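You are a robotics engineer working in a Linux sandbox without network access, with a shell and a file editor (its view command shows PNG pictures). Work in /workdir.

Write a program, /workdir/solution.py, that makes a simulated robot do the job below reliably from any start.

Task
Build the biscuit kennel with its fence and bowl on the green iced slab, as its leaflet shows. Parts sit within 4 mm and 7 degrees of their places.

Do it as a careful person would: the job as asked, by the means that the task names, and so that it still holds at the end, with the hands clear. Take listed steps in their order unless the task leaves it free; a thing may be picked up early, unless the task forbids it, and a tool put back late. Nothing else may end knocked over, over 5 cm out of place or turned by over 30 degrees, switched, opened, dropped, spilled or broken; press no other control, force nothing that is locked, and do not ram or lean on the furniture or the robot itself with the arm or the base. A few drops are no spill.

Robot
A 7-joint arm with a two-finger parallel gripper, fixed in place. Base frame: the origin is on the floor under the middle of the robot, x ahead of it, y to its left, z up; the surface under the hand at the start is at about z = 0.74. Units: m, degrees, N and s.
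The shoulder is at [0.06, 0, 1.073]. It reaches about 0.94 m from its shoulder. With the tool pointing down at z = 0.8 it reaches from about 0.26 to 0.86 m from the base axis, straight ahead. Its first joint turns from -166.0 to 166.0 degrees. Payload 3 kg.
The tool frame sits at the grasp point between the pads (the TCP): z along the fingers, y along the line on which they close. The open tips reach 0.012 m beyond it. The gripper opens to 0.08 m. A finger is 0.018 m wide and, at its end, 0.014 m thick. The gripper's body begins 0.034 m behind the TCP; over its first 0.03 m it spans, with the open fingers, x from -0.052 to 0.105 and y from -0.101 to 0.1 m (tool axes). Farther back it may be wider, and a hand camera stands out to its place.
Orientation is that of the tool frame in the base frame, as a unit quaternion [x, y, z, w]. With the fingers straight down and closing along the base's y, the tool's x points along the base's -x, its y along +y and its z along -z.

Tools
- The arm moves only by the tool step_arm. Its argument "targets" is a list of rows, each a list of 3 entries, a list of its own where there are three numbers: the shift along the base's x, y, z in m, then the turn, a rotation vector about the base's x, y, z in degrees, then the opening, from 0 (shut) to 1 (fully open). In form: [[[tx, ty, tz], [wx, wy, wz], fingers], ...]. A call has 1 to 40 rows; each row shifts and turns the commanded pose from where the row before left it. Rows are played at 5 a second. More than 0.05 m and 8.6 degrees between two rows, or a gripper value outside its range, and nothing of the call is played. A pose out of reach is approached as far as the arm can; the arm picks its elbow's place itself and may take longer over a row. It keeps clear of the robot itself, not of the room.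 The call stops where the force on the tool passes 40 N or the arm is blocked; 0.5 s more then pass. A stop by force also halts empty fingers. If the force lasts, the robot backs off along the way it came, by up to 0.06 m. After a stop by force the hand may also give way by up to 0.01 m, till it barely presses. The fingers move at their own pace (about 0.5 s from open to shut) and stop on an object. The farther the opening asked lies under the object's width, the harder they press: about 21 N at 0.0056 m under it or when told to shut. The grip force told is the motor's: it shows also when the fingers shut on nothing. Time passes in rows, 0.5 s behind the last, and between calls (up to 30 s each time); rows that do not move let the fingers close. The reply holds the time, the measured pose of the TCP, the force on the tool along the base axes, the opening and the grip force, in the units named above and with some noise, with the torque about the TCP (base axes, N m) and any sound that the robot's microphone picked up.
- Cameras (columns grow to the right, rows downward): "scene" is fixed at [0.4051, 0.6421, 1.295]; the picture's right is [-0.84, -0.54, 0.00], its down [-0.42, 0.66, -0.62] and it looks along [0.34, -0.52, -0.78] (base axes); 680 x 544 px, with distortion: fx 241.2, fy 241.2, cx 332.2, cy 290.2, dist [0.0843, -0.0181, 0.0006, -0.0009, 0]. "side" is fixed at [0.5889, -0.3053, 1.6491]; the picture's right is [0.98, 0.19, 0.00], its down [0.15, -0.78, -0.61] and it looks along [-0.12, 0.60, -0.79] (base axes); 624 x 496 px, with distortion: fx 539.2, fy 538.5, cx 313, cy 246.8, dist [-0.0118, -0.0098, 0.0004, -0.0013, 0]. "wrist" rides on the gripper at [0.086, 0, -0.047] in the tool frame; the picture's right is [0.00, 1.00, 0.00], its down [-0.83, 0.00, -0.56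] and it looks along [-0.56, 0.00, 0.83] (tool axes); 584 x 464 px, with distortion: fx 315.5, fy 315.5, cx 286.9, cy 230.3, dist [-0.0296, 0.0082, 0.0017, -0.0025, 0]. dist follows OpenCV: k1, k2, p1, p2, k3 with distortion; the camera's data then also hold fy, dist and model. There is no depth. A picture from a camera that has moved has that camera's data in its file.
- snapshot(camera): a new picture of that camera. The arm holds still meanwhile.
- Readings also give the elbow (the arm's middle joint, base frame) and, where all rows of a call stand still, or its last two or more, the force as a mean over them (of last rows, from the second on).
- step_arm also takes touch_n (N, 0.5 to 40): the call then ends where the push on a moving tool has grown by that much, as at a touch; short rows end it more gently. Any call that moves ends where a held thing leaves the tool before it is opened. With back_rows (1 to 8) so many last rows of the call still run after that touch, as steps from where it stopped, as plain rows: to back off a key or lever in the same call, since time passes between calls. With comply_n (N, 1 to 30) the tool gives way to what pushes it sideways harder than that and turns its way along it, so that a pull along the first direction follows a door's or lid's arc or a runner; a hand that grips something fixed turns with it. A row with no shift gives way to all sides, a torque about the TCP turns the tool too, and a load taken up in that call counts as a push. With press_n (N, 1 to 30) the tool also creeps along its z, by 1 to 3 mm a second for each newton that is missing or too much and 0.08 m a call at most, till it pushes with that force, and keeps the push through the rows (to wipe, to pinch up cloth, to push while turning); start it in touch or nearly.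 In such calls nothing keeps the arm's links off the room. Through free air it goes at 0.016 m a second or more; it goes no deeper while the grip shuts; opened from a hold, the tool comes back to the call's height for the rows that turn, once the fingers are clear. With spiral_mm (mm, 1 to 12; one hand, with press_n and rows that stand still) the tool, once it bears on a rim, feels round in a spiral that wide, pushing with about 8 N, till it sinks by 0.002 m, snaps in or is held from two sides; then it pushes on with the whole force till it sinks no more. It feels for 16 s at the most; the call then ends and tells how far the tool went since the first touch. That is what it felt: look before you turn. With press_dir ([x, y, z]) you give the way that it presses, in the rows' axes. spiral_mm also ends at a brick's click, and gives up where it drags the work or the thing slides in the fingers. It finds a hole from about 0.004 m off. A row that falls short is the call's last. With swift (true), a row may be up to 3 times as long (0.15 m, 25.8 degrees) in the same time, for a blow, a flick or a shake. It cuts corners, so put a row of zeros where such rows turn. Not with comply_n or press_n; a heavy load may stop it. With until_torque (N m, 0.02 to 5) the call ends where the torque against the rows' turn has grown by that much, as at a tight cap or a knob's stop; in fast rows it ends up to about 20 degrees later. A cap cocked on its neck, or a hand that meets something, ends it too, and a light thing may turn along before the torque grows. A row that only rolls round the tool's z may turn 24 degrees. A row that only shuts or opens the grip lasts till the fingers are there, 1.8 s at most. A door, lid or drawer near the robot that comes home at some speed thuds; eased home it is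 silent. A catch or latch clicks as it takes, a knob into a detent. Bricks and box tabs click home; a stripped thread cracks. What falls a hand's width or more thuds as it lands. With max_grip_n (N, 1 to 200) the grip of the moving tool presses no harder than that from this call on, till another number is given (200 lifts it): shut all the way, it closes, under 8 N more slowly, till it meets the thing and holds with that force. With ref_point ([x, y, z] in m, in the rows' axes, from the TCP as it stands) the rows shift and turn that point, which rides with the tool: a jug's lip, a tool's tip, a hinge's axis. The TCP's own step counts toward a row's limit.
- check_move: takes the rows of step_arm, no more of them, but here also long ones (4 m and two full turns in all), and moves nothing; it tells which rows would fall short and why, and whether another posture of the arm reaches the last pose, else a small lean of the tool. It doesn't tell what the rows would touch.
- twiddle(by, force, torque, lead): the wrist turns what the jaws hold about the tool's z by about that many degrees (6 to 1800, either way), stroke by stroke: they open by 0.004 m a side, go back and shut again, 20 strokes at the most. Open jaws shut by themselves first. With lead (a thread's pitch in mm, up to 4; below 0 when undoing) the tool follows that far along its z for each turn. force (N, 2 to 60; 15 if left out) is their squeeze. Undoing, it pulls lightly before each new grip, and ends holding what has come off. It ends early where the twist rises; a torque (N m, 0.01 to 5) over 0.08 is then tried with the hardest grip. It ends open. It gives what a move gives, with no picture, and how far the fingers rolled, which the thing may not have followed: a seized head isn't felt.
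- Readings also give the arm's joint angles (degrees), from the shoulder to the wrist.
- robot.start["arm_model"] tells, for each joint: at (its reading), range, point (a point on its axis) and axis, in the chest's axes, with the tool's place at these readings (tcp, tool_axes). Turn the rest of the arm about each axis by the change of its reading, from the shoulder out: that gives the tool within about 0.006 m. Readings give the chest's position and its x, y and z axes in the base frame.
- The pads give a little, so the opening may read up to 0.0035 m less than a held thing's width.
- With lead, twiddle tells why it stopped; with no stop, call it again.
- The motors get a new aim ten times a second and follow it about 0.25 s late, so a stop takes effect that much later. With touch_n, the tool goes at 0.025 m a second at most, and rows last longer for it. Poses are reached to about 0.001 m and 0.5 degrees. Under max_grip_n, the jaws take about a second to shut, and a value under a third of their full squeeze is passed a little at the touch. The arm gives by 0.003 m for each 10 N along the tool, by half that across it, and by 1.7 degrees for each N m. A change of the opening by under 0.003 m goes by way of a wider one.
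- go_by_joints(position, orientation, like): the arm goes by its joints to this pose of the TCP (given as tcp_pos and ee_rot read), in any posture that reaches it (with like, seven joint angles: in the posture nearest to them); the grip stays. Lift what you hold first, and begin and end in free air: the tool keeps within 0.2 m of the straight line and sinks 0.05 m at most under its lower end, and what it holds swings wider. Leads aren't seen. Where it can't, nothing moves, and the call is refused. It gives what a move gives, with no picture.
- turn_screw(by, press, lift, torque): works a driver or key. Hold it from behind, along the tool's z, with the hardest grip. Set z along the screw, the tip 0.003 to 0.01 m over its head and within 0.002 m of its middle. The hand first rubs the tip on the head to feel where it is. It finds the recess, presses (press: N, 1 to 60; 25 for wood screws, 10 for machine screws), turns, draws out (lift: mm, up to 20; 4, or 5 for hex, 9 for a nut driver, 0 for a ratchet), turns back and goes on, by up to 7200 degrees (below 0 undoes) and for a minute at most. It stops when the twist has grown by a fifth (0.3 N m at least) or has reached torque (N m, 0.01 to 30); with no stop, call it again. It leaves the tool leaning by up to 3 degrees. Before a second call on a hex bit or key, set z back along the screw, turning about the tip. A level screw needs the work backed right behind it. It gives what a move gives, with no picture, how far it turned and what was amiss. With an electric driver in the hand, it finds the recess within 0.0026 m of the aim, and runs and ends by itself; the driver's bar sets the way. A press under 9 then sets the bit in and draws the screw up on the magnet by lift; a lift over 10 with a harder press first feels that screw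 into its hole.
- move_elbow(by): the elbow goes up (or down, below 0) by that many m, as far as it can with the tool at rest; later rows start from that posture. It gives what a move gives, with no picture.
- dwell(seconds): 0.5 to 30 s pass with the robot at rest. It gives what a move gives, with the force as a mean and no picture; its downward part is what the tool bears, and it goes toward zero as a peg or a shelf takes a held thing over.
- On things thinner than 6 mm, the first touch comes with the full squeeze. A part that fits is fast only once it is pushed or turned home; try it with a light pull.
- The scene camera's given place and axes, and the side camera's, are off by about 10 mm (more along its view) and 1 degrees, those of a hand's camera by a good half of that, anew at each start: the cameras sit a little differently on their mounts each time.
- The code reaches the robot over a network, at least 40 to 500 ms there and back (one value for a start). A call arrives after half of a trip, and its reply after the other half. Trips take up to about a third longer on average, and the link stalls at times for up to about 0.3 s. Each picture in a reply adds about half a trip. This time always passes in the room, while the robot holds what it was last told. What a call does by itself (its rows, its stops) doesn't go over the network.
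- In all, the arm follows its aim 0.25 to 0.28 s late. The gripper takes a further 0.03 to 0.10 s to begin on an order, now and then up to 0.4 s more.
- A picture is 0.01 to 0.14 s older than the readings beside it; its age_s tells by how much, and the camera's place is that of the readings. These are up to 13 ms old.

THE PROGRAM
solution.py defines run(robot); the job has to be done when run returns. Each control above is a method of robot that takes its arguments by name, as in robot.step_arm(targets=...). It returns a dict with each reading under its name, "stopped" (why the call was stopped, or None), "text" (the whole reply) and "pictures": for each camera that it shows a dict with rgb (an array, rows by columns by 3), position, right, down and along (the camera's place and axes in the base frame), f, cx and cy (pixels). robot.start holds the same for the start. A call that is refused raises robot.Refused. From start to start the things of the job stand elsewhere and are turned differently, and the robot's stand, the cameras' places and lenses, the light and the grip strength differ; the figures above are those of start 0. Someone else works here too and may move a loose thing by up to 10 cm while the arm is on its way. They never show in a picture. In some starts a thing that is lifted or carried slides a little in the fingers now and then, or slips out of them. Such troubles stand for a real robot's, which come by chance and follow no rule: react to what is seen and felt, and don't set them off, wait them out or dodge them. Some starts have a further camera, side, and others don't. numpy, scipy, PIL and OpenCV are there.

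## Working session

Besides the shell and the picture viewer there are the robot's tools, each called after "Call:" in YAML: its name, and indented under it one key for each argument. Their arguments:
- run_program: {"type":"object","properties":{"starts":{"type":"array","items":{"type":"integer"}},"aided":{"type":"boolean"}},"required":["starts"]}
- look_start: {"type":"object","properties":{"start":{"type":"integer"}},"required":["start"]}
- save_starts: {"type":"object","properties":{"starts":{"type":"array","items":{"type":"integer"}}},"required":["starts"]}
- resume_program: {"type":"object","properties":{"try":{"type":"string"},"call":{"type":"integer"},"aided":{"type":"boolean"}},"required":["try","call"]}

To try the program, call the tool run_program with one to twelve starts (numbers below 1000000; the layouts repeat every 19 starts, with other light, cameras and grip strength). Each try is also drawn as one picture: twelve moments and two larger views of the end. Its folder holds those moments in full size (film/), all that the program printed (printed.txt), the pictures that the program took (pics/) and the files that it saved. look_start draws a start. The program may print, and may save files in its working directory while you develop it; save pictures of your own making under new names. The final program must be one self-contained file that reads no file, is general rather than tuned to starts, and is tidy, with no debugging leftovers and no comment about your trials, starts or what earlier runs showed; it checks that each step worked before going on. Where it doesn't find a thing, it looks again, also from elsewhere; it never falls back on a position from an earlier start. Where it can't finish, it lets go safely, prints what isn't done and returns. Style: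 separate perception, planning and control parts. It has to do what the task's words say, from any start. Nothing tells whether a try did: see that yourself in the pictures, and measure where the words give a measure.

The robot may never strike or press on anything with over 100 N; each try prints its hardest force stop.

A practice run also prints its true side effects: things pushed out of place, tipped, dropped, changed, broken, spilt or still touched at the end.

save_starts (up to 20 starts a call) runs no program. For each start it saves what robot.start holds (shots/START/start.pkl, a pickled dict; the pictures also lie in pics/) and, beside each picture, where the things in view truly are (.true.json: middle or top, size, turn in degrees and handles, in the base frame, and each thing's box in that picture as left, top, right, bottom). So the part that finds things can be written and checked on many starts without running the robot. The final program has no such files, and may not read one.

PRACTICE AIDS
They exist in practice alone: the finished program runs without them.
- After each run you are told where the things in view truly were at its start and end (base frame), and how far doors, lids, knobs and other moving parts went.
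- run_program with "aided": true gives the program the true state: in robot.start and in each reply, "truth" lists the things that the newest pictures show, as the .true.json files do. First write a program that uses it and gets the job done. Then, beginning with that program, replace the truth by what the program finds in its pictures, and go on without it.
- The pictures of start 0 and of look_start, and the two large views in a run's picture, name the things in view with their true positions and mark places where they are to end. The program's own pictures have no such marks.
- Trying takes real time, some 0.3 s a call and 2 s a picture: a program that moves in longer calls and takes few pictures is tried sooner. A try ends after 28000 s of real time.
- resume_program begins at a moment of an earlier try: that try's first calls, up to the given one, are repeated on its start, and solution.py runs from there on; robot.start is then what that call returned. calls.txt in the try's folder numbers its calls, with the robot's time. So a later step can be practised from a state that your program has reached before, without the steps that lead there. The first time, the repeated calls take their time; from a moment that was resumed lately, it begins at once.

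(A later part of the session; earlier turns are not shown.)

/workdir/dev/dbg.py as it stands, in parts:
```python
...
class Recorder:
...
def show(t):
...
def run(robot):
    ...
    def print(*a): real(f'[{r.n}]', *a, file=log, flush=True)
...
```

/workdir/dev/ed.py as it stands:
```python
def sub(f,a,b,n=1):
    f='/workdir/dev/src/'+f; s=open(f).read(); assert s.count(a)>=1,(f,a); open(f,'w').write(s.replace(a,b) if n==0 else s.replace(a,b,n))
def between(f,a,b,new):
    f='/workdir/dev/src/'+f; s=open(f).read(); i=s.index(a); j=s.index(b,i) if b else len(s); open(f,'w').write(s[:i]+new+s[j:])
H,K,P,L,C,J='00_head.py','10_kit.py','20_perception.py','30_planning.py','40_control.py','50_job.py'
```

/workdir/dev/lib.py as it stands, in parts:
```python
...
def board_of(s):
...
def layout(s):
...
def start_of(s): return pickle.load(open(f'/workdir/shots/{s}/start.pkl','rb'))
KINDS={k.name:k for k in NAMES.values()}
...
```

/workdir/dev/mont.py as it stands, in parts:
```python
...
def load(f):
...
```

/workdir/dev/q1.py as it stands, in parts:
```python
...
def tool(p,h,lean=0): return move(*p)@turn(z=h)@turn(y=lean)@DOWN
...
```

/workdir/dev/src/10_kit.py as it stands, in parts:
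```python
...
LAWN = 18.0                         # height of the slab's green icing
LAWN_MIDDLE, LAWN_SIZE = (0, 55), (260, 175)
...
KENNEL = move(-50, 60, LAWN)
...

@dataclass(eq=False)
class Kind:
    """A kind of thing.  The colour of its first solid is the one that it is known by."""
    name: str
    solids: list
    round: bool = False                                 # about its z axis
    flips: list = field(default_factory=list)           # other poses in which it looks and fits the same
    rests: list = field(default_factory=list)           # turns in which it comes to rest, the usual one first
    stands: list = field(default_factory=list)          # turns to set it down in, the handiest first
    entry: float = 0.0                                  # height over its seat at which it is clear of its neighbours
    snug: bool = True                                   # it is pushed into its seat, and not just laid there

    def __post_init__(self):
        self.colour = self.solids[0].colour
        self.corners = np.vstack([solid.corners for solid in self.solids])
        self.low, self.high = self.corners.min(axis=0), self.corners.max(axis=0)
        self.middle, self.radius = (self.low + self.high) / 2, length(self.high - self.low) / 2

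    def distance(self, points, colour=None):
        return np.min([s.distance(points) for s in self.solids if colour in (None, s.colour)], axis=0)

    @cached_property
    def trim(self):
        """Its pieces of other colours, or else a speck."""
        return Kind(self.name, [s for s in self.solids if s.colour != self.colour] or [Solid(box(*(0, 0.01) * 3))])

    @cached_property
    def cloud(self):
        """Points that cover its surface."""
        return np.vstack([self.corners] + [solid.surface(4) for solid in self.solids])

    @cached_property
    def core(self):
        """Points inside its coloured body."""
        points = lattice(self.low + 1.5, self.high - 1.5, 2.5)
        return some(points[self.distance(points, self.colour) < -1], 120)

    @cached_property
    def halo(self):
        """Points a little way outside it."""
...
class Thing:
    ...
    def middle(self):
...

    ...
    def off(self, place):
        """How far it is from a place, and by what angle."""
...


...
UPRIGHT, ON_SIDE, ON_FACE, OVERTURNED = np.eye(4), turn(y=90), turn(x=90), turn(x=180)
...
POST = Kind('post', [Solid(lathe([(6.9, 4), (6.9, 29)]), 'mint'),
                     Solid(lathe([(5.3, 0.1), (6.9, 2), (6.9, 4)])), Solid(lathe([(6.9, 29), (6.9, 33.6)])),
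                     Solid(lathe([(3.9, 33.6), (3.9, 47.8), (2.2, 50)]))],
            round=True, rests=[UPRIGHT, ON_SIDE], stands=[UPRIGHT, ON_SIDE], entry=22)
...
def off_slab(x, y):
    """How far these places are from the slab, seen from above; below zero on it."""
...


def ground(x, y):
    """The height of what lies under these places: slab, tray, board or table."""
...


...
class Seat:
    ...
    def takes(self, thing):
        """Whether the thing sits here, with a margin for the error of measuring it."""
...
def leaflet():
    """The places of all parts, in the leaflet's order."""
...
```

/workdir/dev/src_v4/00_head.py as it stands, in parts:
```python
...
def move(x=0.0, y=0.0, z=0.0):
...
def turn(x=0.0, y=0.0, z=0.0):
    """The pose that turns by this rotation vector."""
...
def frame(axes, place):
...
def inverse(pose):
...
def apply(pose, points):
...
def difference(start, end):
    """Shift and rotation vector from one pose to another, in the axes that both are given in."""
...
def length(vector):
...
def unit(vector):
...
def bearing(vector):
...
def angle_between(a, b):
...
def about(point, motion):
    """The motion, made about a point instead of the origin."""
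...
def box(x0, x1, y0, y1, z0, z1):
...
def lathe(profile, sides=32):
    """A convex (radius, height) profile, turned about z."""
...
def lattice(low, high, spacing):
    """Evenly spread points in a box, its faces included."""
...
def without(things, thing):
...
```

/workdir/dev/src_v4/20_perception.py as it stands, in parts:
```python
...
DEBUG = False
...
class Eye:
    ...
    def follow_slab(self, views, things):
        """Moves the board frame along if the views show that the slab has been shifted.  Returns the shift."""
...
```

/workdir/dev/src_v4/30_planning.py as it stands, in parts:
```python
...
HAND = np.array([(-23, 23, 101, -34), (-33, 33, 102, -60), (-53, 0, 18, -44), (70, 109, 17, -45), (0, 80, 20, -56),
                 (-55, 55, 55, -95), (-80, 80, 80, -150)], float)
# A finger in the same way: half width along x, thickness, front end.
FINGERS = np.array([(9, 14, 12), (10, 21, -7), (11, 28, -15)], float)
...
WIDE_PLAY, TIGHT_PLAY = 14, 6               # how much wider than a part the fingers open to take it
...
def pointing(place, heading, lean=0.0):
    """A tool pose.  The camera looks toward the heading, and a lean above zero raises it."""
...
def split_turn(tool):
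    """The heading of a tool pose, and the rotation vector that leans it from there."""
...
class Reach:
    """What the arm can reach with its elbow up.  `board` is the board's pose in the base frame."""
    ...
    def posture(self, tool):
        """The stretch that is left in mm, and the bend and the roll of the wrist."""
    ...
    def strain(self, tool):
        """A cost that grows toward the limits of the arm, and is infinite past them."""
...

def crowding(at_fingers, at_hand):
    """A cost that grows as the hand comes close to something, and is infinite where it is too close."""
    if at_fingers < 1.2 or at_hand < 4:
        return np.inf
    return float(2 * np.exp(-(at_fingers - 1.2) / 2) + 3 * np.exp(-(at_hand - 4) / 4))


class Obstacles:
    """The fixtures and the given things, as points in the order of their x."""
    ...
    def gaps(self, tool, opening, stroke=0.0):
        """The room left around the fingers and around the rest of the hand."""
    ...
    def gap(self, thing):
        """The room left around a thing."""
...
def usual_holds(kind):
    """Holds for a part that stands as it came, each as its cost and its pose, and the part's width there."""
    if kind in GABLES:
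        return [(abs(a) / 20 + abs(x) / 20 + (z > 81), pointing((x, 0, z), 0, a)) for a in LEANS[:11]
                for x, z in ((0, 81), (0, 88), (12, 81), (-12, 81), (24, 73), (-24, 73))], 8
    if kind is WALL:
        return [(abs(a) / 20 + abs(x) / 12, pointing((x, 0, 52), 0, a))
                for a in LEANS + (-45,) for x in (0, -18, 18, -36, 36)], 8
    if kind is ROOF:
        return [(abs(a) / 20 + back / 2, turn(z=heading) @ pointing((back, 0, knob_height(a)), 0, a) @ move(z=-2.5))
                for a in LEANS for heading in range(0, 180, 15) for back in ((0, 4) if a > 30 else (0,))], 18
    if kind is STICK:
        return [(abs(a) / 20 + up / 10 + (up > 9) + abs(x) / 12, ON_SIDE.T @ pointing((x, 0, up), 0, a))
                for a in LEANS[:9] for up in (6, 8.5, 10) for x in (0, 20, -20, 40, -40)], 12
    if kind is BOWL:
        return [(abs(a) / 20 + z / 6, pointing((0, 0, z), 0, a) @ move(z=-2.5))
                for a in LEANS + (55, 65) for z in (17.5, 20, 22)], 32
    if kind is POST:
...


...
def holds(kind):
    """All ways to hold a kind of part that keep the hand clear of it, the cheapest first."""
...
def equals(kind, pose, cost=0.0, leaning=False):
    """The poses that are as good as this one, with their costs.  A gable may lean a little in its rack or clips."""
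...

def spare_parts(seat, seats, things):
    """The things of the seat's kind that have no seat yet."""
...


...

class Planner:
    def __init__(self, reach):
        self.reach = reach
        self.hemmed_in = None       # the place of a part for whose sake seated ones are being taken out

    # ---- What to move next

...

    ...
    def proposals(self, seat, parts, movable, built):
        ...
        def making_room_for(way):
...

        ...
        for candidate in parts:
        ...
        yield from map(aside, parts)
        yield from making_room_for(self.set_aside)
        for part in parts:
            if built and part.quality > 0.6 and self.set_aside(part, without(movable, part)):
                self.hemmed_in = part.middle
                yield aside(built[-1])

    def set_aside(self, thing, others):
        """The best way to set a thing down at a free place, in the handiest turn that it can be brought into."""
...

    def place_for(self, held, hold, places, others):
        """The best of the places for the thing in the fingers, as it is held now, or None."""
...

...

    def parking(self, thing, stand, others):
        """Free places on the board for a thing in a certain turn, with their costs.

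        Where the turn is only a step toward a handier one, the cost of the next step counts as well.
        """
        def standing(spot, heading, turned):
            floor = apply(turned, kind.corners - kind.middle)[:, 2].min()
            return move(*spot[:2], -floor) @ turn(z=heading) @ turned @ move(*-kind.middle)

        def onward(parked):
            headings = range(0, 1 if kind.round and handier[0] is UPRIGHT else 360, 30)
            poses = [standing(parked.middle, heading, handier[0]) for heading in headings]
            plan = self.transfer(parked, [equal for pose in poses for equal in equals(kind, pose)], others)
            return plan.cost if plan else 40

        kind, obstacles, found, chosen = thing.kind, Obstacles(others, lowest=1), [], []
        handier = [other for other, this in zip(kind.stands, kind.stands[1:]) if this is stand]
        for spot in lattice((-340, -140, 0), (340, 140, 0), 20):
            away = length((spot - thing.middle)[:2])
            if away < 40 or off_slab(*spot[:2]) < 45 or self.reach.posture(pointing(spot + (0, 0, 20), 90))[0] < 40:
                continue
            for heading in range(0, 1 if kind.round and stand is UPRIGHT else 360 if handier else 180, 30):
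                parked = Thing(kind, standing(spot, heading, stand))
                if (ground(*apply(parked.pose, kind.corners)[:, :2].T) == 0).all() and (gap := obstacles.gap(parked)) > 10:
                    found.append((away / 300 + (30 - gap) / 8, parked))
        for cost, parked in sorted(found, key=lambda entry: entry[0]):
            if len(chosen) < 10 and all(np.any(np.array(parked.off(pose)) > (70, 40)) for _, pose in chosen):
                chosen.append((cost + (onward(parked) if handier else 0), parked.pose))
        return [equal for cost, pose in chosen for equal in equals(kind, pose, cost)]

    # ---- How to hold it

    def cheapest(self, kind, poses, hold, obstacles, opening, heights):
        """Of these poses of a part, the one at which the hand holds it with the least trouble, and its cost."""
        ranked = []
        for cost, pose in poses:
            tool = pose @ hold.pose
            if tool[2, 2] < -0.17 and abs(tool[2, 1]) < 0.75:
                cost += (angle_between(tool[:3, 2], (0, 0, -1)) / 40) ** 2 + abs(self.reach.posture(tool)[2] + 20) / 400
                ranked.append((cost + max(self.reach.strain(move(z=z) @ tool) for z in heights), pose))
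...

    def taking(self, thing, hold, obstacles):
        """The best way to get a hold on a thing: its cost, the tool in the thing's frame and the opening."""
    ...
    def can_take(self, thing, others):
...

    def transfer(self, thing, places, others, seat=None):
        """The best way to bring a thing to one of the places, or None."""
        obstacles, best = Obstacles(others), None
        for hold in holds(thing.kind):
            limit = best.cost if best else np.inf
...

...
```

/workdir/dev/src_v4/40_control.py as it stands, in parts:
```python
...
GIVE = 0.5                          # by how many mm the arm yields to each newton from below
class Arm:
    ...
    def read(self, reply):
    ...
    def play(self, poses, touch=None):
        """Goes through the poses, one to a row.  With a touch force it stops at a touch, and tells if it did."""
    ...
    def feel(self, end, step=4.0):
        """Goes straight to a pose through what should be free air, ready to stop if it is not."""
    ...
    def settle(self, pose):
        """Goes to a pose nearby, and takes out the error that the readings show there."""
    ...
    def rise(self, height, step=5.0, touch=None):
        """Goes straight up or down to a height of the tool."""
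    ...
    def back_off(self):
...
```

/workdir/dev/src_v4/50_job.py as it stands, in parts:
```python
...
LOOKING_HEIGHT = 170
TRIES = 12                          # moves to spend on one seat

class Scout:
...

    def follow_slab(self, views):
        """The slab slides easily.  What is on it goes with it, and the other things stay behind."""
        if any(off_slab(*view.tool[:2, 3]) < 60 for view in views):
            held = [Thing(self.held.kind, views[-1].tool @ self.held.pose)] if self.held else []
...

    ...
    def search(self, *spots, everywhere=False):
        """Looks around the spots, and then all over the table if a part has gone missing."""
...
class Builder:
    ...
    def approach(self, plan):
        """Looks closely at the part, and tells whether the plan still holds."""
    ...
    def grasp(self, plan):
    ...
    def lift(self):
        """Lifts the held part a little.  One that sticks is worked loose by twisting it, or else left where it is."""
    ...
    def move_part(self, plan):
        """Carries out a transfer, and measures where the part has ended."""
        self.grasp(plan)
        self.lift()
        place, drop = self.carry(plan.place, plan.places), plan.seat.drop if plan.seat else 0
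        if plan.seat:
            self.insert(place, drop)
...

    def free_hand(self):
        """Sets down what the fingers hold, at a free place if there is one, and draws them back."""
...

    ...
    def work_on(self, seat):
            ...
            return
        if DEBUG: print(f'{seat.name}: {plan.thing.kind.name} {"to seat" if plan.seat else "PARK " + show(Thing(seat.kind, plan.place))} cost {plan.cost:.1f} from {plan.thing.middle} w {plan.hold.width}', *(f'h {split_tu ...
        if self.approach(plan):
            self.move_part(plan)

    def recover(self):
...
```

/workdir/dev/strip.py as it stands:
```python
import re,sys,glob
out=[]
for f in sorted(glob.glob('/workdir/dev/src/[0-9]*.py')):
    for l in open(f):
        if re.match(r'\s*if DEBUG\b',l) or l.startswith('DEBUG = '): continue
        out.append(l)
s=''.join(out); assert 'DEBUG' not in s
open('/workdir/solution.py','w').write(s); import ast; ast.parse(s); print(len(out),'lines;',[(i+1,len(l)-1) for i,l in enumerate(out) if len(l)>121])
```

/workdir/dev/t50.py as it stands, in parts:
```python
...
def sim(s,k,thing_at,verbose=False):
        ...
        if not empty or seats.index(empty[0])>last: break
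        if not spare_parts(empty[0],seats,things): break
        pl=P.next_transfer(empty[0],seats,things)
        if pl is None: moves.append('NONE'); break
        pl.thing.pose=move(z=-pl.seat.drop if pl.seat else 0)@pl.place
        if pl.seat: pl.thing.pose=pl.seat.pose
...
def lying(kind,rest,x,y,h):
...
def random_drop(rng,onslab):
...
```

```bash
cd /workdir/dev; python - <<'E'
from ed import *
sub(L,"[(abs(a) / 20 + z / 6, pointing((0, 0, z), 0, a) @ move(z=-2.5))","[(abs(a) / 20 + (z - 17.5) / 1.5, pointing((0, 0, z), 0, a) @ move(z=-2.5))")
sub(J,'''    def follow_slab(self, views):
        """The slab slides easily.  What is on it goes with it, and the other things stay behind."""
        if any(off_slab(*view.tool[:2, 3]) < 60 for view in views):''','''    def follow_slab(self, views):
        """The slab slides easily.  What is on it goes with it, and the other things stay behind."""
        if any(off_slab(*view.tool[:2, 3]) < (60 if len(views) < 3 else 110) for view in views):''')
E
cat t5.py; for l in 8 0 1 2 5; do python t5.py $l | grep bowl; done
```

```text
from lib import *
import lib
if os.environ.get('OLD'):
    for f in sorted(glob.glob('/workdir/dev/src_v1/[0-3]*.py')): exec(compile(open(f).read(),f,'exec'),lib.__dict__)
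    lib.NAMES.update({'closed':lib.CLOSED_GABLE,'doorway':lib.DOORWAY_GABLE,'wall':lib.WALL,'roof':lib.ROOF,'stick':lib.STICK,'bowl':lib.BOWL,'post':lib.POST,'rail':lib.RAIL})
from lib import *
OLD=os.environ.get('OLD')
for s in map(int,sys.argv[1:]):
    R=Reach(start_of(s)); R.board=board_of(s); P=Planner(R); loose=layout(s); placed=[]; t00=time.time()
    seats=leaflet()
    for seat in seats:
        t0=time.time(); c=sorted([t for t in loose if t.kind is seat.kind],key=lambda t:t.off(seat.pose)[0])
        if not c: print(s,'  none',seat.name); continue
        if OLD:
            for t in c:
                pl=P.transfer(t,[move(z=seat.drop)@seat.pose],[x for x in loose if x is not t]+placed)
                if pl: break
        else: pl=P.next_transfer(seat,seats,loose+placed)
        if pl is None: print(s,'  NO PLAN',seat.name,c[0].pose[:3,3]); loose.remove(c[0])
        else:
            t=pl.thing; H=pl.hold if OLD else pl.hold.pose; a=t.pose@pl.pick; b=pl.place@H
            f=lambda T:f"h {split_turn(T)[0]:4.0f} lean {length(split_turn(T)[1]):2.0f}"
            print(f"{s} {seat.name:11s} {t.pose[:2,3].round()} {H[:3,3].round()+0} {f(a)} | {f(b)} op {pl.opening:.0f} {'' if OLD or pl.seat else 'PARK '+t.kind.name} # {pl.cost:4.1f} {time.time()-t0:.1f}s")
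            loose.remove(t if t.kind is seat.kind else c[0])
        placed.append(Thing(seat.kind,seat.pose))
8 bowl        [  12. -111.] [ 0.  0. 22.] h  160 lean  8 | h  180 lean  8 op 46  #  5.1 4.8s
0 bowl        [ -62. -159.] [ 0.  0. 22.] h -104 lean  8 | h  180 lean  8 op 46  #  5.1 4.2s
1 bowl        [ -40. -184.] [ 0.  0. 22.] h -103 lean  8 | h  180 lean  8 op 46  #  5.8 3.8s
2 bowl        [  69. -156.] [ 0.  0. 22.] h  157 lean  8 | h  180 lean  8 op 46  #  4.7 2.5s
5 bowl        [ -81. -154.] [ 0.  0. 22.] h -146 lean  8 | h  180 lean  8 op 46  #  4.8 3.7s
```

```bash
cd /workdir/dev; sed -i 's/for z in (17.5, 20, 22)\], 32/for z in (17.5, 18.7, 20, 22)], 32/' src/30_planning.py; sed -n '/^\[32[0-9]/,$p' ../runs/017_start111/log.txt | grep -v "examine\|touch\|gripped\|seated" | cut -c1-200; sed -n '/^\[14[0-9]/,/^\[17/p' ../runs/017_start101/log.txt | cut -c1-200; grep -c "left the tool\|does not sit in" ../runs/01[0-4]*/log.txt | grep -v ":0"
```

```text
[331] Setback: stopped in row 22: the held thing left the tool; the commanded pose is now the measured one.
[342]    review 0 ['side wall [-90.4  59.7  18.8] yaw 89.9 tilt 0.0 q 0.69', 'side wall [-9.4 61.4 17.9] yaw 90.1 tilt 0.0 q 0.72']
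[342] post 4: post to seat cost 3.0 from [-249.9  -55.8   25.2] w 14 h 135 lean 0 post [169.  34. -27.] h 60 lean 0 post [13. 63. 18.]
[356]      held [ 0.   0.4  0.2 -0.1  0.   0. ] 0.93
[367] side rail: rail to seat cost 2.5 from [270.  -80.4  10.6] w 22 h -0 lean 0 post [135.  36.  61.] h 90 lean 0 post [ 53.  53. -13.]
[379]      held [-0.2  0.4  1.  -0.  -1.3 -0.1] 0.96
[388] front rail: rail to seat cost 2.2 from [ 270.1 -135.4   10.5] w 22 h -0 lean 0 post [182.  30.  58.] h 180 lean 0 post [ 147.   39. -101.]
[398] Setback: stopped in row 26: the held thing left the tool; the commanded pose is now the measured one.
[409]    review 0 ['side wall [-90.4  59.7  18.8] yaw 89.9 tilt 0.0 q 0.69', 'side wall [-9.4 61.4 17.9] yaw 90.1 tilt 0.0 q 0.72']
[409] front rail: rail to seat cost 3.3 from [211.3 -99.1   7.6] w 22 h 54 lean 5 post [188.  26.  12.] h 180 lean 0 post [ 147.   39. -101.]
[419] Setback: stopped in row 23: the held thing left the tool; the commanded pose is now the measured one.
[430]    review 0 ['side wall [-90.4  59.7  18.8] yaw 89.9 tilt 0.0 q 0.69', 'side wall [-9.4 61.4 17.9] yaw 90.1 tilt 0.0 q 0.72']
[430] front rail: rail to seat cost 3.8 from [177.5 -75.6   4.2] w 22 h 89 lean 0 post [170.  31. -21.] h 180 lean 0 post [ 147.   39. -101.]
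[444]      held [-0.3  0.4  1.2 -0.  -0.9  0.1] 0.89
[474]    review 0 ['side wall [-90.4  59.7  18.8] yaw 89.9 tilt 0.0 q 0.69', 'side wall [-9.4 61.4 17.9] yaw 90.1 tilt 0.0 q 0.72']
[475] The kennel, its bowl and its fence are built.
[475] END [] clock 1083.5 calls 475 cpu 174
[143]      examine side wall [-91.  59.  18.] yaw 90.2 tilt 0.0 q 1.06 [1.4 0.2]
[145]      examine side wall [-90.5  59.1  18.2] yaw 90.1 tilt 0.0 q 1.00 [1.1 0.1]
[145]    seated [1.1 0.1]
[145] left roof: roof to seat cost 3.8 from [215.   84.8  12.2] w 18 h 120 lean 0 post [120.  38. -49.] h 120 lean 35 post [156.  57. -13.]
[147]      examine roof [214.8  84.7   0.3] yaw 179.9 tilt 0.0 q 1.27 [0.3 0. ]
[149]      examine roof [214.8  84.7   0.4] yaw 179.9 tilt 0.0 q 1.29 [0.2 0. ]
[153]      gripped 0.0 [-0.4 -0.6  1.3] [ 0.8  1.1 -0.1 -0.1  0.1  0.3]
[153] Setback: the fingers have not closed on the roof.
[165]    review 0 []
[165] left roof: roof to seat cost 3.8 from [230.2  59.1  12.3] w 18 h 120 lean 0 post [139.  36. -51.] h 120 lean 35 post [156.  57. -13.]
[167]      examine roof [229.8  58.8   0.5] yaw -0.3 tilt 0.0 q 1.28 [0.5 0. ]
[169]      examine roof [230.   58.9   0.2] yaw -0.3 tilt 0.0 q 1.29 [0.2 0. ]
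[173]      gripped 16.8 [0.4 0.8 0.1] [-0.1 -0.  -0.6  0.2 -0.1  0. ]
../runs/010_start43/log.txt:2
../runs/013_start63/log.txt:2
```

```bash
cd /workdir/dev; (N=9 timeout 560 python t50.py 11 40 > t50_a.txt 2>&1 &  N=9 timeout 560 python t50.py 12 40 > t50_b.txt 2>&1; wait); cat t50_a.txt t50_b.txt | cut -c1-190
```

```text
10 bowl [16. 71. 27.] [0. 0. 1.] h0 stick>p5 roof>p7 roof>p14 wall>p3 wall>p4 gable>p3 *bowl>p8 gable>S1 wall>S1 LOOP 142s
11 left wall [-169.  -46.    4.] [0. 1. 0.] h106 *wall>p18 *wall>p14 *wall>p6 *wall>S1 45s
1 post 4 [ 33. 118.  25.] [-1.  0.  0.] h175 *post>p50 *post>p46 *post>p9 *post>S3 159s
4 post 2 [48. 26. 25.] [-1.  0.  0.] h44 post>p4 bowl>p6 stick>p5 roof>p7 roof>p13 wall>p3 wall>p4 gable>p3 gable>p4 LOOP 241s
18 side rail [161.  17.   4.] [0. 0. 1.] h97 rail>S2 rail>p5 post>p3 post>p3 post>p3 *rail>p16 post>S3 post>S3 post>S3 LOOP 50s
```

```bash
cd /workdir/dev; cat > t57.py <<'E'
from t50 import *
import cProfile,pstats
def scene(s,k,thing_at):
    R=Reach(start_of(s)); R.board=board_of(s); P=Planner(R); loose=layout(s); seats=leaflet(); things=list(loose)
    for seat in seats[:k+1]:
        c=sorted([t for t in things if t.kind is seat.kind and not any(q.takes(t) for q in seats)],key=lambda t:t.off(seat.pose)[0])
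        if not c: return None
        things.remove(c[0]); src=c[0]
        if seat is not seats[k]: things.append(Thing(seat.kind,seat.pose))
    t=thing_at(src,seats[k],things)
    return (P,t,things,seats) if t is not None else None
if __name__=='__main__':
    P,t,things,seats=scene(4,9,lambda *a:lying(POST,ON_SIDE,48,26,44)[0])
    print({k.name:len(holds(k)) for k in KINDS.values()})
    cProfile.run('print(P.can_take(t,things))','/tmp/p'); pstats.Stats('/tmp/p').sort_stats('cumtime').print_stats(12)
E
python t57.py | cut -c1-150 | grep -v "^$"
```

```text
{'closed gable': 204, 'doorway gable': 204, 'side wall': 326, 'roof': 640, 'ridge stick': 530, 'bowl': 208, 'post': 364, 'rail': 504}
False
Tue Dec 22 05:34:28 2026    /tmp/p
         1067829 function calls (1057565 primitive calls) in 4.141 seconds
   Ordered by: cumulative time
   List reduced from 132 to 12 due to restriction <12>
   ncalls  tottime  percall  cumtime  percall filename:lineno(function)
        1    0.000    0.000    4.141    4.141 {built-in method builtins.exec}
        1    0.000    0.000    4.141    4.141 <string>:1(<module>)
        1    0.000    0.000    4.141    4.141 /workdir/dev/src/30_planning.py:411(can_take)
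      141    0.000    0.000    4.072    0.029 {built-in method builtins.any}
      365    0.007    0.000    4.072    0.011 /workdir/dev/src/30_planning.py:413(<genexpr>)
      364    0.005    0.000    4.065    0.011 /workdir/dev/src/30_planning.py:396(taking)
      364    0.079    0.000    3.585    0.010 /workdir/dev/src/30_planning.py:376(cheapest)
     7698    0.443    0.000    1.544    0.000 /workdir/dev/src/30_planning.py:52(posture)
      970    0.026    0.000    1.398    0.001 /workdir/dev/src/30_planning.py:135(gaps)
23094/12830    0.017    0.000    1.205    0.000 {built-in method builtins.max}
     7698    0.037    0.000    1.193    0.000 /workdir/dev/src/30_planning.py:383(<genexpr>)
     5132    0.041    0.000    1.099    0.000 /workdir/dev/src/30_planning.py:67(strain)
```

```bash
cd /workdir/dev; python - <<'E'
from ed import *
sub(L,'''        ranked = []
        for cost, pose in poses:
            tool = pose @ hold.pose
            if tool[2, 2] < -0.17 and abs(tool[2, 1]) < 0.75:
''','''        ranked, tools = [], np.array([pose for _, pose in poses]).reshape(-1, 4, 4) @ hold.pose
        for (cost, pose), tool, fit in zip(poses, tools, over_ground(tools, hold.leaving)):
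            if fit:
''')
sub(L,'''def crowding(''','''def over_ground(tools, opening):
    """Which of these tool poses come from above, and keep the corners of the hand off the ground."""
    corners = np.vstack([box(-9, 9, -opening / 2 - 14, opening / 2 + 14, 12, 12), HAND_CORNERS])
    x, y, z = (tools[:, :3, :3] @ corners.T + tools[:, :3, 3:]).transpose(1, 0, 2)
    return (tools[:, 2, 2] < -0.17) & (abs(tools[:, 2, 1]) < 0.75) & (z > ground(x, y) + 1).all(axis=1)


def crowding(''')
sub(L,'''# A finger in the same way''','''HAND_CORNERS = np.vstack([box(back, front, -wide, wide, end + 3, end + 3)[::2] for back, front, wide, end in HAND])
# A finger in the same way''')
E
python t57.py | cut -c1-150 | grep -v "^$" | head -5
cat > t58.py <<'E'
from t57 import *
def skew_ok(P,t,things):
    ob=Obstacles(things); bottom=apply(t.pose,t.kind.corners)[:,2].min(); side=Obstacles(things,lowest=bottom+2.5)
    for th in (25,-25,45,-45):
        for hold in holds(t.kind):
            if hold.play!=WIDE_PLAY or hold.width>25: continue
            tools=np.array([p for _,p in equals(t.kind,t.pose)])@hold.pose; ok=over_ground(tools,hold.leaving)
            if not ok.any(): continue
            at=tools[ok][0][:3,3]; t2=Thing(t.kind,about(at,turn(z=th))@t.pose)
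            if side.gap(t2)<0: continue
            c=np.cos(np.radians(th)); op=hold.width/c+18*np.tan(np.radians(abs(th)))+8
            if P.cheapest(t.kind,equals(t.kind,t2.pose),hold,ob,lambda _:op,(0,20))[1] is not None: return th
    return None
rng=np.random.default_rng(int(sys.argv[1])); t00=time.time()
for i in range(int(sys.argv[2])):
    s,k=int(rng.integers(19)),int(rng.integers(14)); r=scene(s,k,random_drop(rng,True))
    if not r: continue
    P,t,things,seats=r; t0=time.time(); ok=P.can_take(t,things)
    print(s,seats[k].name,t.middle.round(),t.pose[2,:3].round(1),'h%.0f'%bearing(t.pose[:3,2] if t.kind.round else t.pose[:3,0]),'TAKE' if ok else f'no; skew {skew_ok(P,t,things)}',f'{time.time()-t0:.0f}s',flush=True)
    if not ok: pickle.dump((s,k,t.pose),open(f'/workdir/dev/hard/{sys.argv[1]}_{i}.pkl','wb'))
E
mkdir -p hard; (timeout 400 python t58.py 1 100 > t58_a.txt 2>&1 & timeout 400 python t58.py 2 100 > t58_b.txt 2>&1; wait); cat t58_?.txt | grep -c TAKE; cat t58_?.txt | grep -v TAKE | sort -k2,3
```

```text
{'closed gable': 204, 'doorway gable': 204, 'side wall': 326, 'roof': 640, 'ridge stick': 530, 'bowl': 208, 'post': 364, 'rail': 504}
False
Tue Dec 22 05:34:54 2026    /tmp/p
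         260835 function calls (259811 primitive calls) in 1.556 seconds
   Ordered by: cumulative time
69
10 bowl [ 74. 114.  34.] [-1.  0.  0.] h27 no; skew 25 1s
17 bowl [ 39. 122.  27.] [0. 0. 1.] h0 no; skew None 3s
11 bowl [-49.  70.  34.] [-1.  0.  0.] h41 no; skew None 1s
1 front rail [47. 25. 22.] [0. 0. 1.] h136 no; skew None 1s
11 front rail [ 46. -62.  11.] [0. 1. 0.] h164 no; skew 25 1s
17 front rail [ 40. -60.   4.] [0. 0. 1.] h176 no; skew None 1s
2 front rail [133. -52.  11.] [0. 1. 0.] h44 no; skew 25 1s
17 post 1 [-47.  40.  25.] [-1.  0.  0.] h-11 no; skew None 5s
4 post 1 [45. 26. 25.] [-1.  0.  0.] h-130 no; skew None 4s
5 post 1 [-43. -16.  25.] [-1.  0.  0.] h-7 no; skew None 7s
5 post 1 [-65.  45.  25.] [-1.  0.  0.] h118 no; skew None 3s
7 post 1 [ 30. -71.   7.] [-1.  0.  0.] h54 no; skew 25 1s
7 post 1 [-92. -59.   7.] [-1.  0.  0.] h-35 no; skew None 2s
0 post 2 [87. 23. 25.] [-1.  0.  0.] h113 no; skew 45 3s
17 post 2 [27. 51. 25.] [-1.  0.  0.] h-89 no; skew None 5s
2 post 2 [ 17. -63.   7.] [-1.  0.  0.] h-10 no; skew None 2s
6 post 2 [ 69. -55.   7.] [-1.  0.  0.] h34 no; skew None 2s
9 post 2 [ 81. -49.   7.] [-1.  0.  0.] h19 no; skew None 2s
0 post 3 [-14. -69.   7.] [-1.  0.  0.] h-138 no; skew 45 2s
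11 post 3 [71. 45. 25.] [-1.  0.  0.] h14 no; skew None 3s
13 post 3 [64. 35. 25.] [-1.  0.  0.] h-38 no; skew 25 2s
15 post 3 [-56.  -7.  25.] [-1.  0.  0.] h-83 no; skew None 5s
16 post 3 [-41.  60.  25.] [-1.  0.  0.] h108 no; skew None 6s
16 post 3 [45. 13. 25.] [-1.  0.  0.] h129 no; skew None 4s
16 post 3 [73. 22. 25.] [-1.  0.  0.] h-71 no; skew 25 2s
17 post 3 [-167.   44.    7.] [-1.  0.  0.] h122 no; skew None 3s
18 post 3 [-71. -10.  25.] [-1.  0.  0.] h163 no; skew None 3s
3 post 3 [35. 33. 25.] [-1.  0.  0.] h-38 no; skew None 4s
6 post 3 [60. 23. 25.] [-1.  0.  0.] h33 no; skew None 5s
0 post 4 [ 22. -57.   7.] [-1.  0.  0.] h-35 no; skew None 2s
0 post 4 [-17.  -5.  25.] [-1.  0.  0.] h-7 no; skew None 3s
3 post 4 [-39.   4.  25.] [-1.  0.  0.] h-34 no; skew None 3s
7 post 4 [-51.  66.  25.] [-1.  0.  0.] h169 no; skew None 5s
1 ridge stick [-58.  33.  24.] [-1.  0.  0.] h95 no; skew None 8s
11 ridge stick [32. 64. 24.] [-1.  0.  0.] h-93 no; skew None 8s
10 side rail [ 69. 105.  29.] [0. 1. 0.] h-34 no; skew None 1s
12 side rail [166.  42.   4.] [0. 0. 1.] h96 no; skew -25 0s
16 side rail [153. 100.   4.] [0. 0. 1.] h-96 no; skew None 1s
18 side rail [160.  17.   4.] [0. 0. 1.] h-84 no; skew None 1s
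2 side rail [169.  54.   4.] [0. 0. 1.] h104 no; skew -25 1s
6 side rail [150.   7.  11.] [0. 1. 0.] h90 no; skew None 0s
```

```bash
cd /workdir/dev; python - <<'E'
from ed import *
sub(L,'''class Planner:
''','''@dataclass
class Drag:
    """How to draw a thing out into the open, with the shut fingers pressed on its top."""
    thing: Thing
    pick: np.ndarray                # the tool in the frame of the thing
    path: list                      # poses of the thing
    opening, seat = 0.0, None


def slides(thing, obstacles):
    """Paths along which a thing can slide over the ground, the shortest first.  A round one would roll sideways."""
    start, least = thing.middle, min(obstacles.gap(thing), 1.5) - 0.5
    rolling = np.cross((0, 0, 1), thing.pose[:3, 2]) * thing.kind.round
    shifts = [np.zeros(3)] + [apply(turn(z=bearing(thing.pose[:3, 2 * thing.kind.round]) + way), (far, 0, 0))
                              for far in (12, 25, 45, 70) for way in range(0, 360, 30)]
    spins = (0,) if thing.kind.round and length(rolling) < 0.5 else (0, 20, -20, 40, -40, 60, -60)
    for shift, spin in sorted(itertools.product(shifts, spins), key=lambda way: length(way[0]) + abs(way[1]))[1:]:
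        end = start + shift
        if abs(shift @ rolling) < 13 and ground(*end[:2]) >= ground(*start[:2]):
            shares = np.linspace(0, 1, int(max(length(shift) / 3, abs(spin) / 3)) + 1)
            path = [move(*s * shift) @ about(start, turn(z=s * spin)) @ thing.pose for s in shares]
            if all(obstacles.gap(Thing(thing.kind, pose)) > least for pose in path[::-2]):
                yield path


def top_touches(thing):
    """Poses of the tool, each with its cost, in which the shut fingers rest on the top of a thing."""
    cloud = apply(thing.pose, thing.kind.cloud)
    top = cloud[cloud[:, 2] > cloud[:, 2].max() - 0.8]
    middle = np.r_[top[:, :2].mean(axis=0), top[:, 2].max()]
    ends = top[(top @ lathe([(1, 0)], 8).T).argmax(axis=0)]
    sites = np.unique([middle + max(length(end - middle) - 8, 0) * unit(end - middle) for end in ends] + [middle], axis=0)
    for site, heading, lean in itertools.product(sites, range(0, 360, 15), (0, 20, 35, 50, -20, -35)):
        tool = pointing((0, 0, 0), heading, lean)
        yield abs(lean) / 20 + length(site - middle) / 20, move(*site - apply(tool, (-9 * np.sign(lean), 0, 12))) @ tool


class Planner:
''')
sub(L,'''    def place_for(self''','''    def drag(self, thing, others):
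        """The shortest drag after which a thing can be taken, or None."""
        def trouble(tool):
            return self.reach.strain(tool) + crowding(*obstacles.gaps(tool, 0))

        obstacles, ways = Obstacles(others), holds_on_floor(thing.kind, thing.pose)[:10]
        touches = [(cost + trouble(tool), inverse(thing.pose) @ tool) for cost, tool in top_touches(thing)]
        picks = [pick for cost, pick in sorted(touches, key=lambda entry: entry[0]) if cost < np.inf]
        if picks:
            for path in slides(thing, Obstacles(others, apply(thing.pose, thing.kind.corners)[:, 2].min() + 2.5)):
                pick = next((pick for pick in picks if all(trouble(pose @ pick) < np.inf for pose in path[::-4])), None)
                if pick is not None and any(self.taking(Thing(thing.kind, path[-1]), hold, obstacles)[0] < 6 for hold in ways):
                    return Drag(thing, pick, path)
        return None

    def place_for(self''')
sub(L,'''def spare_parts(''','''def holds_on_floor(kind, *turns):
    """The holds that the hand can have on a part that rests on a flat floor in each of these turns."""
    found = holds(kind)
    for turned in (frame(pose[:3, :3], (0, 0, 0)) for pose in turns):
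        resting = move(*LAWN_MIDDLE, LAWN - apply(turned, kind.corners)[:, 2].min()) @ turned
        poses = np.array([pose for _, pose in equals(kind, resting)])
        found = [hold for hold in found if over_ground(poses @ hold.pose, hold.leaving).any()]
    return found


def spare_parts(''')
E
cat > t59.py <<'E'
from t57 import *
for f in sys.argv[1:]:
    s,k,pose=pickle.load(open(f,'rb')); P,t,things,seats=scene(s,k,lambda src,seat,th:Thing(seat.kind,pose)); t0=time.time()
    if -95<t.middle[0]<-5 and 20<t.middle[1]<100 and k>5: continue
    d=P.drag(t,things); txt='NONE touches %d'%sum(P.reach.strain(tool)+crowding(*Obstacles(things).gaps(tool,0))<np.inf for c,tool in list(top_touches(t))[::7])
    if d: T=t.pose@d.pick; txt=f'drag {(apply(d.path[-1],t.kind.middle)-t.middle).round()[:2]} turn {difference(t.pose,d.path[-1])[5]:.0f} tool h {split_turn(T)[0]:.0f} lean {length(split_turn(T)[1]):.0f}'
    print(f[5:-4],s,seats[k].name,t.middle.round(),'h%.0f'%bearing(t.pose[:3,2] if t.kind.round else t.pose[:3,0]),txt,f'{time.time()-t0:.0f}s',flush=True)
E
(timeout 500 python t59.py hard/1_* > t59_a.txt 2>&1 & timeout 500 python t59.py hard/2_* > t59_b.txt 2>&1; wait); cat t59_?.txt | sort -k3,4
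```

```text
2_17 10 bowl [ 74. 114.  34.] h27 NONE touches 5 8s
2_98 17 bowl [ 39. 122.  27.] h0 NONE touches 0 5s
1_84 11 front rail [ 46. -62.  11.] h164 drag [  3. -12.] turn 0 tool h -90 lean 0 4s
2_14 17 front rail [ 40. -60.   4.] h176 drag [ -1. -12.] turn 0 tool h 105 lean 0 4s
2_49 1 front rail [47. 25. 22.] h136 NONE touches 1 5s
2_94 2 front rail [133. -52.  11.] h44 drag [ 8. -9.] turn 0 tool h 150 lean 0 4s
1_10 5 post 1 [-43. -16.  25.] h-7 NONE touches 0 4s
1_43 7 post 1 [ 30. -71.   7.] h54 drag [-0.  0.] turn 20 tool h 105 lean 0 6s
1_58 4 post 1 [45. 26. 25.] h-130 drag [-4. 11.] turn -40 tool h -0 lean 35 8s
2_66 7 post 1 [-92. -59.   7.] h-35 drag [ 10. -23.] turn 0 tool h 60 lean 0 6s
1_67 9 post 2 [ 81. -49.   7.] h19 drag [-16. -19.] turn -20 tool h 105 lean 0 6s
1_8 17 post 2 [27. 51. 25.] h-89 NONE touches 1 5s
1_90 0 post 2 [87. 23. 25.] h113 drag [-12.   2.] turn 20 tool h 150 lean 0 3s
2_4 6 post 2 [ 69. -55.   7.] h34 drag [-11. -22.] turn -20 tool h 165 lean 0 7s
2_93 2 post 2 [ 17. -63.   7.] h-10 drag [ 9. -8.] turn 0 tool h 120 lean 0 6s
1_12 17 post 3 [-167.   44.    7.] h122 drag [  0. -12.] turn 40 tool h -165 lean 35 7s
1_15 15 post 3 [-56.  -7.  25.] h-83 NONE touches 0 3s
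1_40 6 post 3 [60. 23. 25.] h33 drag [ -5. -11.] turn -20 tool h 180 lean 20 6s
1_41 16 post 3 [45. 13. 25.] h129 NONE touches 2 11s
1_55 13 post 3 [64. 35. 25.] h-38 drag [  9. -23.] turn 20 tool h 165 lean 20 7s
1_87 16 post 3 [73. 22. 25.] h-71 drag [8. 9.] turn 40 tool h 150 lean 0 5s
2_59 11 post 3 [71. 45. 25.] h14 NONE touches 4 9s
2_78 0 post 3 [-14. -69.   7.] h-138 NONE touches 2 11s
2_86 18 post 3 [-71. -10.  25.] h163 NONE touches 0 3s
2_87 3 post 3 [35. 33. 25.] h-38 NONE touches 2 12s
1_25 0 post 4 [ 22. -57.   7.] h-35 NONE touches 0 5s
1_37 3 post 4 [-39.   4.  25.] h-34 NONE touches 0 3s
2_85 0 post 4 [-17.  -5.  25.] h-7 NONE touches 0 3s
1_7 11 ridge stick [32. 64. 24.] h-93 NONE touches 3 4s
1_4 2 side rail [169.  54.   4.] h104 drag [9. 8.] turn 0 tool h 180 lean 20 4s
1_47 18 side rail [160.  17.   4.] h-84 drag [11. -5.] turn 20 tool h 0 lean 20 4s
1_52 10 side rail [ 69. 105.  29.] h-34 NONE touches 3 6s
2_24 16 side rail [153. 100.   4.] h-96 drag [ 20. -15.] turn 0 tool h 0 lean 0 3s
2_62 6 side rail [150.   7.  11.] h90 drag [ 13. -22.] turn 20 tool h 180 lean 20 5s
2_91 12 side rail [166.  42.   4.] h96 drag [10.  7.] turn 0 tool h -15 lean 20 4s
```

```bash
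cd /workdir/dev; python - <<'E'
from ed import *
between(L,'    def drag(self, thing, others):','    def place_for(self','''    def drag(self, thing, others):
        """The shortest drag after which a thing can be taken, or else one that gets it away from the kennel."""
        def trouble(tool):
            return self.reach.strain(tool) + crowding(*obstacles.gaps(tool, 0))

        def from_kennel(pose):
            return length(np.maximum(abs(apply(inverse(KENNEL) @ pose, kind.middle)[:2]) - 50, 0))

        kind, obstacles, ways = thing.kind, Obstacles(others), holds_on_floor(thing.kind, thing.pose)[:10]
        touches = [(cost + trouble(tool), inverse(thing.pose) @ tool) for cost, tool in top_touches(thing)]
        picks = [pick for cost, pick in sorted(touches, key=lambda entry: entry[0]) if cost < np.inf]
        best, farthest = None, from_kennel(thing.pose) + 8
        for path in slides(thing, Obstacles(others, apply(thing.pose, kind.corners)[:, 2].min() + 2.5)) if picks else ():
            pick = next((pick for pick in picks if all(trouble(pose @ pick) < np.inf for pose in path[::-4])), None)
            if pick is None:
                continue
            if any(self.taking(Thing(kind, path[-1]), hold, obstacles)[0] < 5 for hold in ways):
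                return Drag(thing, pick, path)
            if farthest < from_kennel(path[-1]) < 120:
                best, farthest = Drag(thing, pick, path), from_kennel(path[-1]) + 3
        return best

''')
between(L,'    def parking(self','    # ---- How to hold it','''    def parking(self, thing, stand, others):
        """Free places on the board for a thing in a certain turn, with their costs.

        Where the turn is only a step toward a handier one, the cost of the next step counts as well.
        """
        def standing(spot, heading, turned):
            floor = apply(turned, kind.corners - kind.middle)[:, 2].min()
            return move(*spot[:2], -floor) @ turn(z=heading) @ turned @ move(*-kind.middle)

        def headings(turned, span):
            return range(0, 1 if kind.round and turned is UPRIGHT else span, 30)

        def onward(parked):
            poses = [standing(parked.middle, heading, handier[0]) for heading in headings(handier[0], 360)]
            plan = self.transfer(parked, [equal for pose in poses for equal in equals(kind, pose)], others, ways=ways)
            return plan.cost if plan else 60

        kind, obstacles, found, tried = thing.kind, Obstacles(others, lowest=1), [], []
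        handier = [other for other, this in zip(kind.stands, kind.stands[1:]) if this is stand]
        ways = holds_on_floor(kind, stand, *handier)[:16]
        for spot in lattice((-340, -140, 0), (340, 140, 0), 20):
            away = length((spot - thing.middle)[:2])
            if away < 40 or off_slab(*spot[:2]) < 45 or self.reach.posture(pointing(spot + (0, 0, 20), 90))[0] < 40:
                continue
            for heading in headings(stand, 360 if handier else 180):
                parked = Thing(kind, standing(spot, heading, stand))
                level = (ground(*apply(parked.pose, kind.corners)[:, :2].T) == 0).all()
                if level and (gap := obstacles.gap(parked)) > 10:
                    found.append((away / 300 + (30 - gap) / 8, parked))
        for cost, parked in sorted(found, key=lambda entry: entry[0]):
            if all(np.any(np.array(parked.off(pose)) > (90, 40)) for _, pose in tried):
                tried.append((cost + (onward(parked) if handier else 0), parked.pose))
                if sum(entry[0] < 60 for entry in tried) == 14:
                    break
        tried.sort(key=lambda entry: entry[0])
        return [equal for cost, pose in tried[:14] for equal in equals(kind, pose, cost)]

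''')
sub(L,'''    def transfer(self, thing, places, others, seat=None):
        """The best way to bring a thing to one of the places, or None."""
        obstacles, best = Obstacles(others), None
        for hold in holds(thing.kind):''','''    def transfer(self, thing, places, others, seat=None, ways=None):
        """The best way to bring a thing to one of the places with any hold, or with one of the given ways, or None."""
        obstacles, best = Obstacles(others), None
        for hold in ways or holds(thing.kind):''')
sub(L,'''        yield from making_room_for(self.set_aside)
        for part in parts:
            if built''','''        yield from making_room_for(self.set_aside)
        for part in parts:
            if self.drags < 5 and (drag := self.drag(part, without(things, part))):
                self.hemmed_in, self.drags = apply(drag.path[-1], part.kind.middle), self.drags + 1
                yield drag
        for part in parts:
            if built''')
sub(L,'''        self.hemmed_in = None       # the place of a part for whose sake seated ones are being taken out
''','''        self.hemmed_in = None       # the place of a part that is being freed
        self.drags = 0              # how many have been tried since a part was last lifted
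''')
sub(J,'''    def free_hand(self):''','''    def draw_out(self, plan):
        """Presses the shut fingers lightly on a thing, drags it along its path, and looks where it has got to."""
        arm, thing = self.arm, plan.thing
        tool, motions = thing.pose @ plan.pick, [pose @ inverse(plan.path[0]) for pose in plan.path]
        arm.settle(move(z=6) @ tool @ move(z=-6))
        arm.feel(move(z=5) @ tool)
        if arm.rise(tool[2, 3] - 4, 1.5, touch=2):
            pressed = move(z=-4 * GIVE) @ arm.aim
            if DEBUG: print('     pressing', difference(tool, arm.pose), arm.force)
            arm.play([motion @ pressed for motion in motions], touch=12)
            if DEBUG: print('     dragged', difference(motions[-1] @ pressed, arm.pose), arm.force)
            thing.pose = motions[-1] @ thing.pose
        arm.rise(tool[2, 3] + 4, 2)
        arm.back_off()
        arm.grip = 80
        self.scout.search(thing.middle[:2])

    def free_hand(self):''')
sub(J,'''        if DEBUG: print(f'{seat.name}: {plan''','''        if DEBUG and isinstance(plan, Drag): print(f'{seat.name}: DRAG {show(plan.thing)} by {difference(plan.path[0], plan.path[-1])} h {split_turn(plan.thing.pose @ plan.pick)}')
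        if DEBUG and not isinstance(plan, Drag): print(f'{seat.name}: {plan''')
sub(J,'''        if self.approach(plan):
            self.move_part(plan)
''','''        if self.approach(plan):
            (self.draw_out if isinstance(plan, Drag) else self.move_part)(plan)
''')
sub(J,'''        self.grasp(plan)
        self.lift()
''','''        self.grasp(plan)
        self.lift()
        self.planner.drags = 0
''')
sub(J,"TRIES = 12 ","TRIES = 20 ")
E
sed -i 's/if re.match(r.\\s\*if DEBUG\\b.,l)/if re.match(r"\\s*if DEBUG\\b",l)/' strip.py
python - <<'E'
s=open('/workdir/dev/t50.py').read()
s=s.replace("        pl.thing.pose=move(z=-pl.seat.drop","        if isinstance(pl,Drag): moves.append('DRAG'); pl.thing.pose=pl.path[-1]; continue\n        P.drags=0\n        pl.thing.pose=move(z=-pl.seat.drop")
s=s.replace("        if not spare_parts(empty[0],seats,things): break","        if not spare_parts(empty[0],seats,things) or any(q.takes(t) for q in seats): break")
s=s.replace("    else:\n        rng=","    elif sys.argv[1].endswith('.pkl'):\n        for f in sys.argv[1:]:\n            s,k,pose=pickle.load(open(f,'rb')); print(f[5:-4],end=' '); sim(s,k,lambda src,seat,th:Thing(seat.kind,pose))\n    else:\n        rng=")
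open('/workdir/dev/t50.py','w').write(s)
E
(N=8 timeout 570 python t50.py hard/{1_58,1_41,1_8,2_59,2_87,1_7,1_52,1_67,1_47}.pkl > t50_a.txt 2>&1 & N=8 timeout 570 python t50.py hard/{2_17,2_49,2_78,1_25,2_98,2_4,1_10,2_62}.pkl > t50_b.txt 2>&1; wait); cat t50_?.txt
```

```text
2 post 3 [-97. -12.  25.] [-1.  0.  0.] h-21 post>p3 post>p4 bowl>p6 stick>p5 roof>p7 roof>p13 wall>p3 wall>p3 gable>p3 *post>p48 gable>S1 wall>S1 wall>S1 roof>S4 roof>S4 stick>S3 bowl>S6 post>S4 post>S3 post>S4 *post>p18 *post>p10 *post>S3 430s
6 right roof [169.  24.  12.] [0. 0. 1.] h-179 *roof>S4 2s
10 front rail [130. -28.   4.] [0. 0. 1.] h-135 rail>p6 post>p6 post>p4 post>p3 *rail>p17 post>S3 post>S3 post>S5 *rail>S9 rail>S4 69s
13 front rail [ 68. -44.   4.] [0. 0. 1.] h180 NONE 11s
7 post 4 [ 86. 106.  25.] [-1.  0.  0.] h105 post>p3 *post>p16 post>S3 *post>S10 153s
6 left wall [-167.  -36.    4.] [0. 1. 0.] h-58 *wall>p21 *wall>p7 *wall>S1 21s
7 ridge stick [166.  17.   6.] [-1.  0.  0.] h-93 *stick>S3 1s
5 front rail [133. -70.  11.] [0. 1. 0.] h-117 *rail>p47 *rail>S4 12s
15 left wall [-164.  -42.    4.] [0. 1. 0.] h-66 *wall>p17 *wall>p15 post>p3 *wall>S10 46s
7 post 4 [-157.   80.    7.] [-1.  0.  0.] h1 *post>p49 *post>p15 *post>p9 *post>S3 153s
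0 front rail [162. -70.   4.] [0. 0. 1.] h-134 *rail>S8 2s
1_58 4 post 1 [45. 26. 25.] [-1.  0.  0.] h-130 DRAG *post>p70 post>S4 post>S3 post>S3 *post>p16 *post>S11 64s
1_41 16 post 3 [45. 13. 25.] [-1.  0.  0.] h129 DRAG DRAG *post>p67 post>S3 *post>p66 *post>p66 *post>p65 *post>p65 LOOP 123s
1_8 17 post 2 [27. 51. 25.] [-1.  0.  0.] h-89 DRAG DRAG DRAG *post>p67 post>S3 post>S3 *post>p66 *post>p66 LOOP 94s
2_59 11 post 3 [71. 45. 25.] [-1.  0.  0.] h14 DRAG DRAG *post>p67 post>S3 *post>p66 *post>p66 *post>p66 *post>p66 LOOP 132s
2_87 3 post 3 [35. 33. 25.] [-1.  0.  0.] h-38 DRAG DRAG *post>p69 post>S3 *post>p66 *post>p66 *post>p66 *post>p66 LOOP 119s
2_17 10 bowl [ 74. 114.  34.] [-1.  0.  0.] h27 DRAG DRAG *bowl>p14 *bowl>p8 *bowl>S5 64s
2_49 1 front rail [47. 25. 22.] [0. 0. 1.] h136 DRAG *rail>S6 5s
2_78 0 post 3 [-14. -69.   7.] [-1.  0.  0.] h-138 post>S3 DRAG *post>p67 *post>p16 *post>S11 54s
1_25 0 post 4 [ 22. -57.   7.] [-1.  0.  0.] h-35 post>p3 post>p3 *post>p19 post>S3 post>S3 *post>S11 73s
2_98 17 bowl [ 39. 122.  27.] [0. 0. 1.] h0 stick>p5 roof>p7 roof>p13 wall>p3 wall>p4 gable>p3 *bowl>p18 gable>S1 LOOP 114s
2_4 6 post 2 [ 69. -55.   7.] [-1.  0.  0.] h34 post>S3 post>S3 DRAG *post>p67 *post>p66 *post>p66 *post>p66 *post>p66 LOOP 130s
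```

```bash
cd /workdir/dev; rm t50_?.txt; cat > t60.py <<'E'
from t57 import *
from collections import Counter
ways=holds_on_floor(POST,ON_SIDE,UPRIGHT)
d=lambda h:f'c{h.cost:.1f} z{h.pose[2,3]:.0f} lean{angle_between(h.pose[:3,2],(0,0,-1)):.0f} cam{"up" if h.pose[2,0]>0 else "down"} w{h.width} p{h.play}'
print(len(ways)); print('; '.join(d(h) for h in ways))
for s in (16,3):
    P,t,things,seats=scene(s,11,lambda *a:lying(POST,ON_SIDE,45,13,129)[0]); cnt=Counter(); t0=time.time()
    for x,y in ((-300,60),(-200,-130),(-50,-140),(150,-120),(220,60),(320,100)):
        row=''
        for h in range(0,360,30):
            p=lying(POST,ON_SIDE,x,y,h)[0]; pl=P.transfer(p,equals(POST,move(x,y,0)),things,ways=ways)
            row+=f' {pl.cost:3.0f}' if pl else '   -'
            if pl: cnt[d(pl.hold)]+=1
        print(s,x,y,row)
    print(cnt,time.time()-t0)
E
python t60.py
```

```text
12
c3.3 z30 lean45 camdown w14 p14; c3.6 z22 lean45 camdown w14 p14; c4.3 z30 lean45 camdown w14 p14; c4.3 z32 lean38 camdown w14 p14; c4.5 z22 lean45 camdown w14 p14; c4.6 z24 lean38 camdown w14 p14; c7.3 z30 lean45 camdown w14 p6; c7.6 z22 lean45 camdown w14 p6; c8.3 z30 lean45 camdown w14 p6; c8.3 z32 lean38 camdown w14 p6; c8.5 z22 lean45 camdown w14 p6; c8.6 z24 lean38 camdown w14 p6
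16 -300 60    -   -   -   -   -   -   -   -   -   -   -   -
16 -200 -130    -   -   -   -   -   -   -   -   -   -   -   -
16 -50 -140    -   -   -   -   -   -   -   -   -   -   -   -
16 150 -120    -   -   -   -   -   -   -   -   -   -  11   -
16 220 60    -   -   -   -   -   -   -   -   -   -   -   -
16 320 100    -   -   -   -   -   -   -   -   -   -   -   -
Counter({'c4.3 z32 lean38 camdown w14 p14': 1}) 5.281073808670044
3 -300 60    -   -   -   -   -   -   -   -   -   -   -   -
3 -200 -130    -   -   -   -   -   -   -   -   -   -   -   -
3 -50 -140    -   -   -   -   -   -   -   -   -   -   -   -
3 150 -120    -   -   -   -   -   -   -   -   -   -  10   -
3 220 60    -   -   -   -   -   -   -   -   -   -   -   -
3 320 100    -   -   -   -   -   -   -   -   -   -   -   -
Counter({'c4.3 z32 lean38 camdown w14 p14': 1}) 5.045819044113159
```

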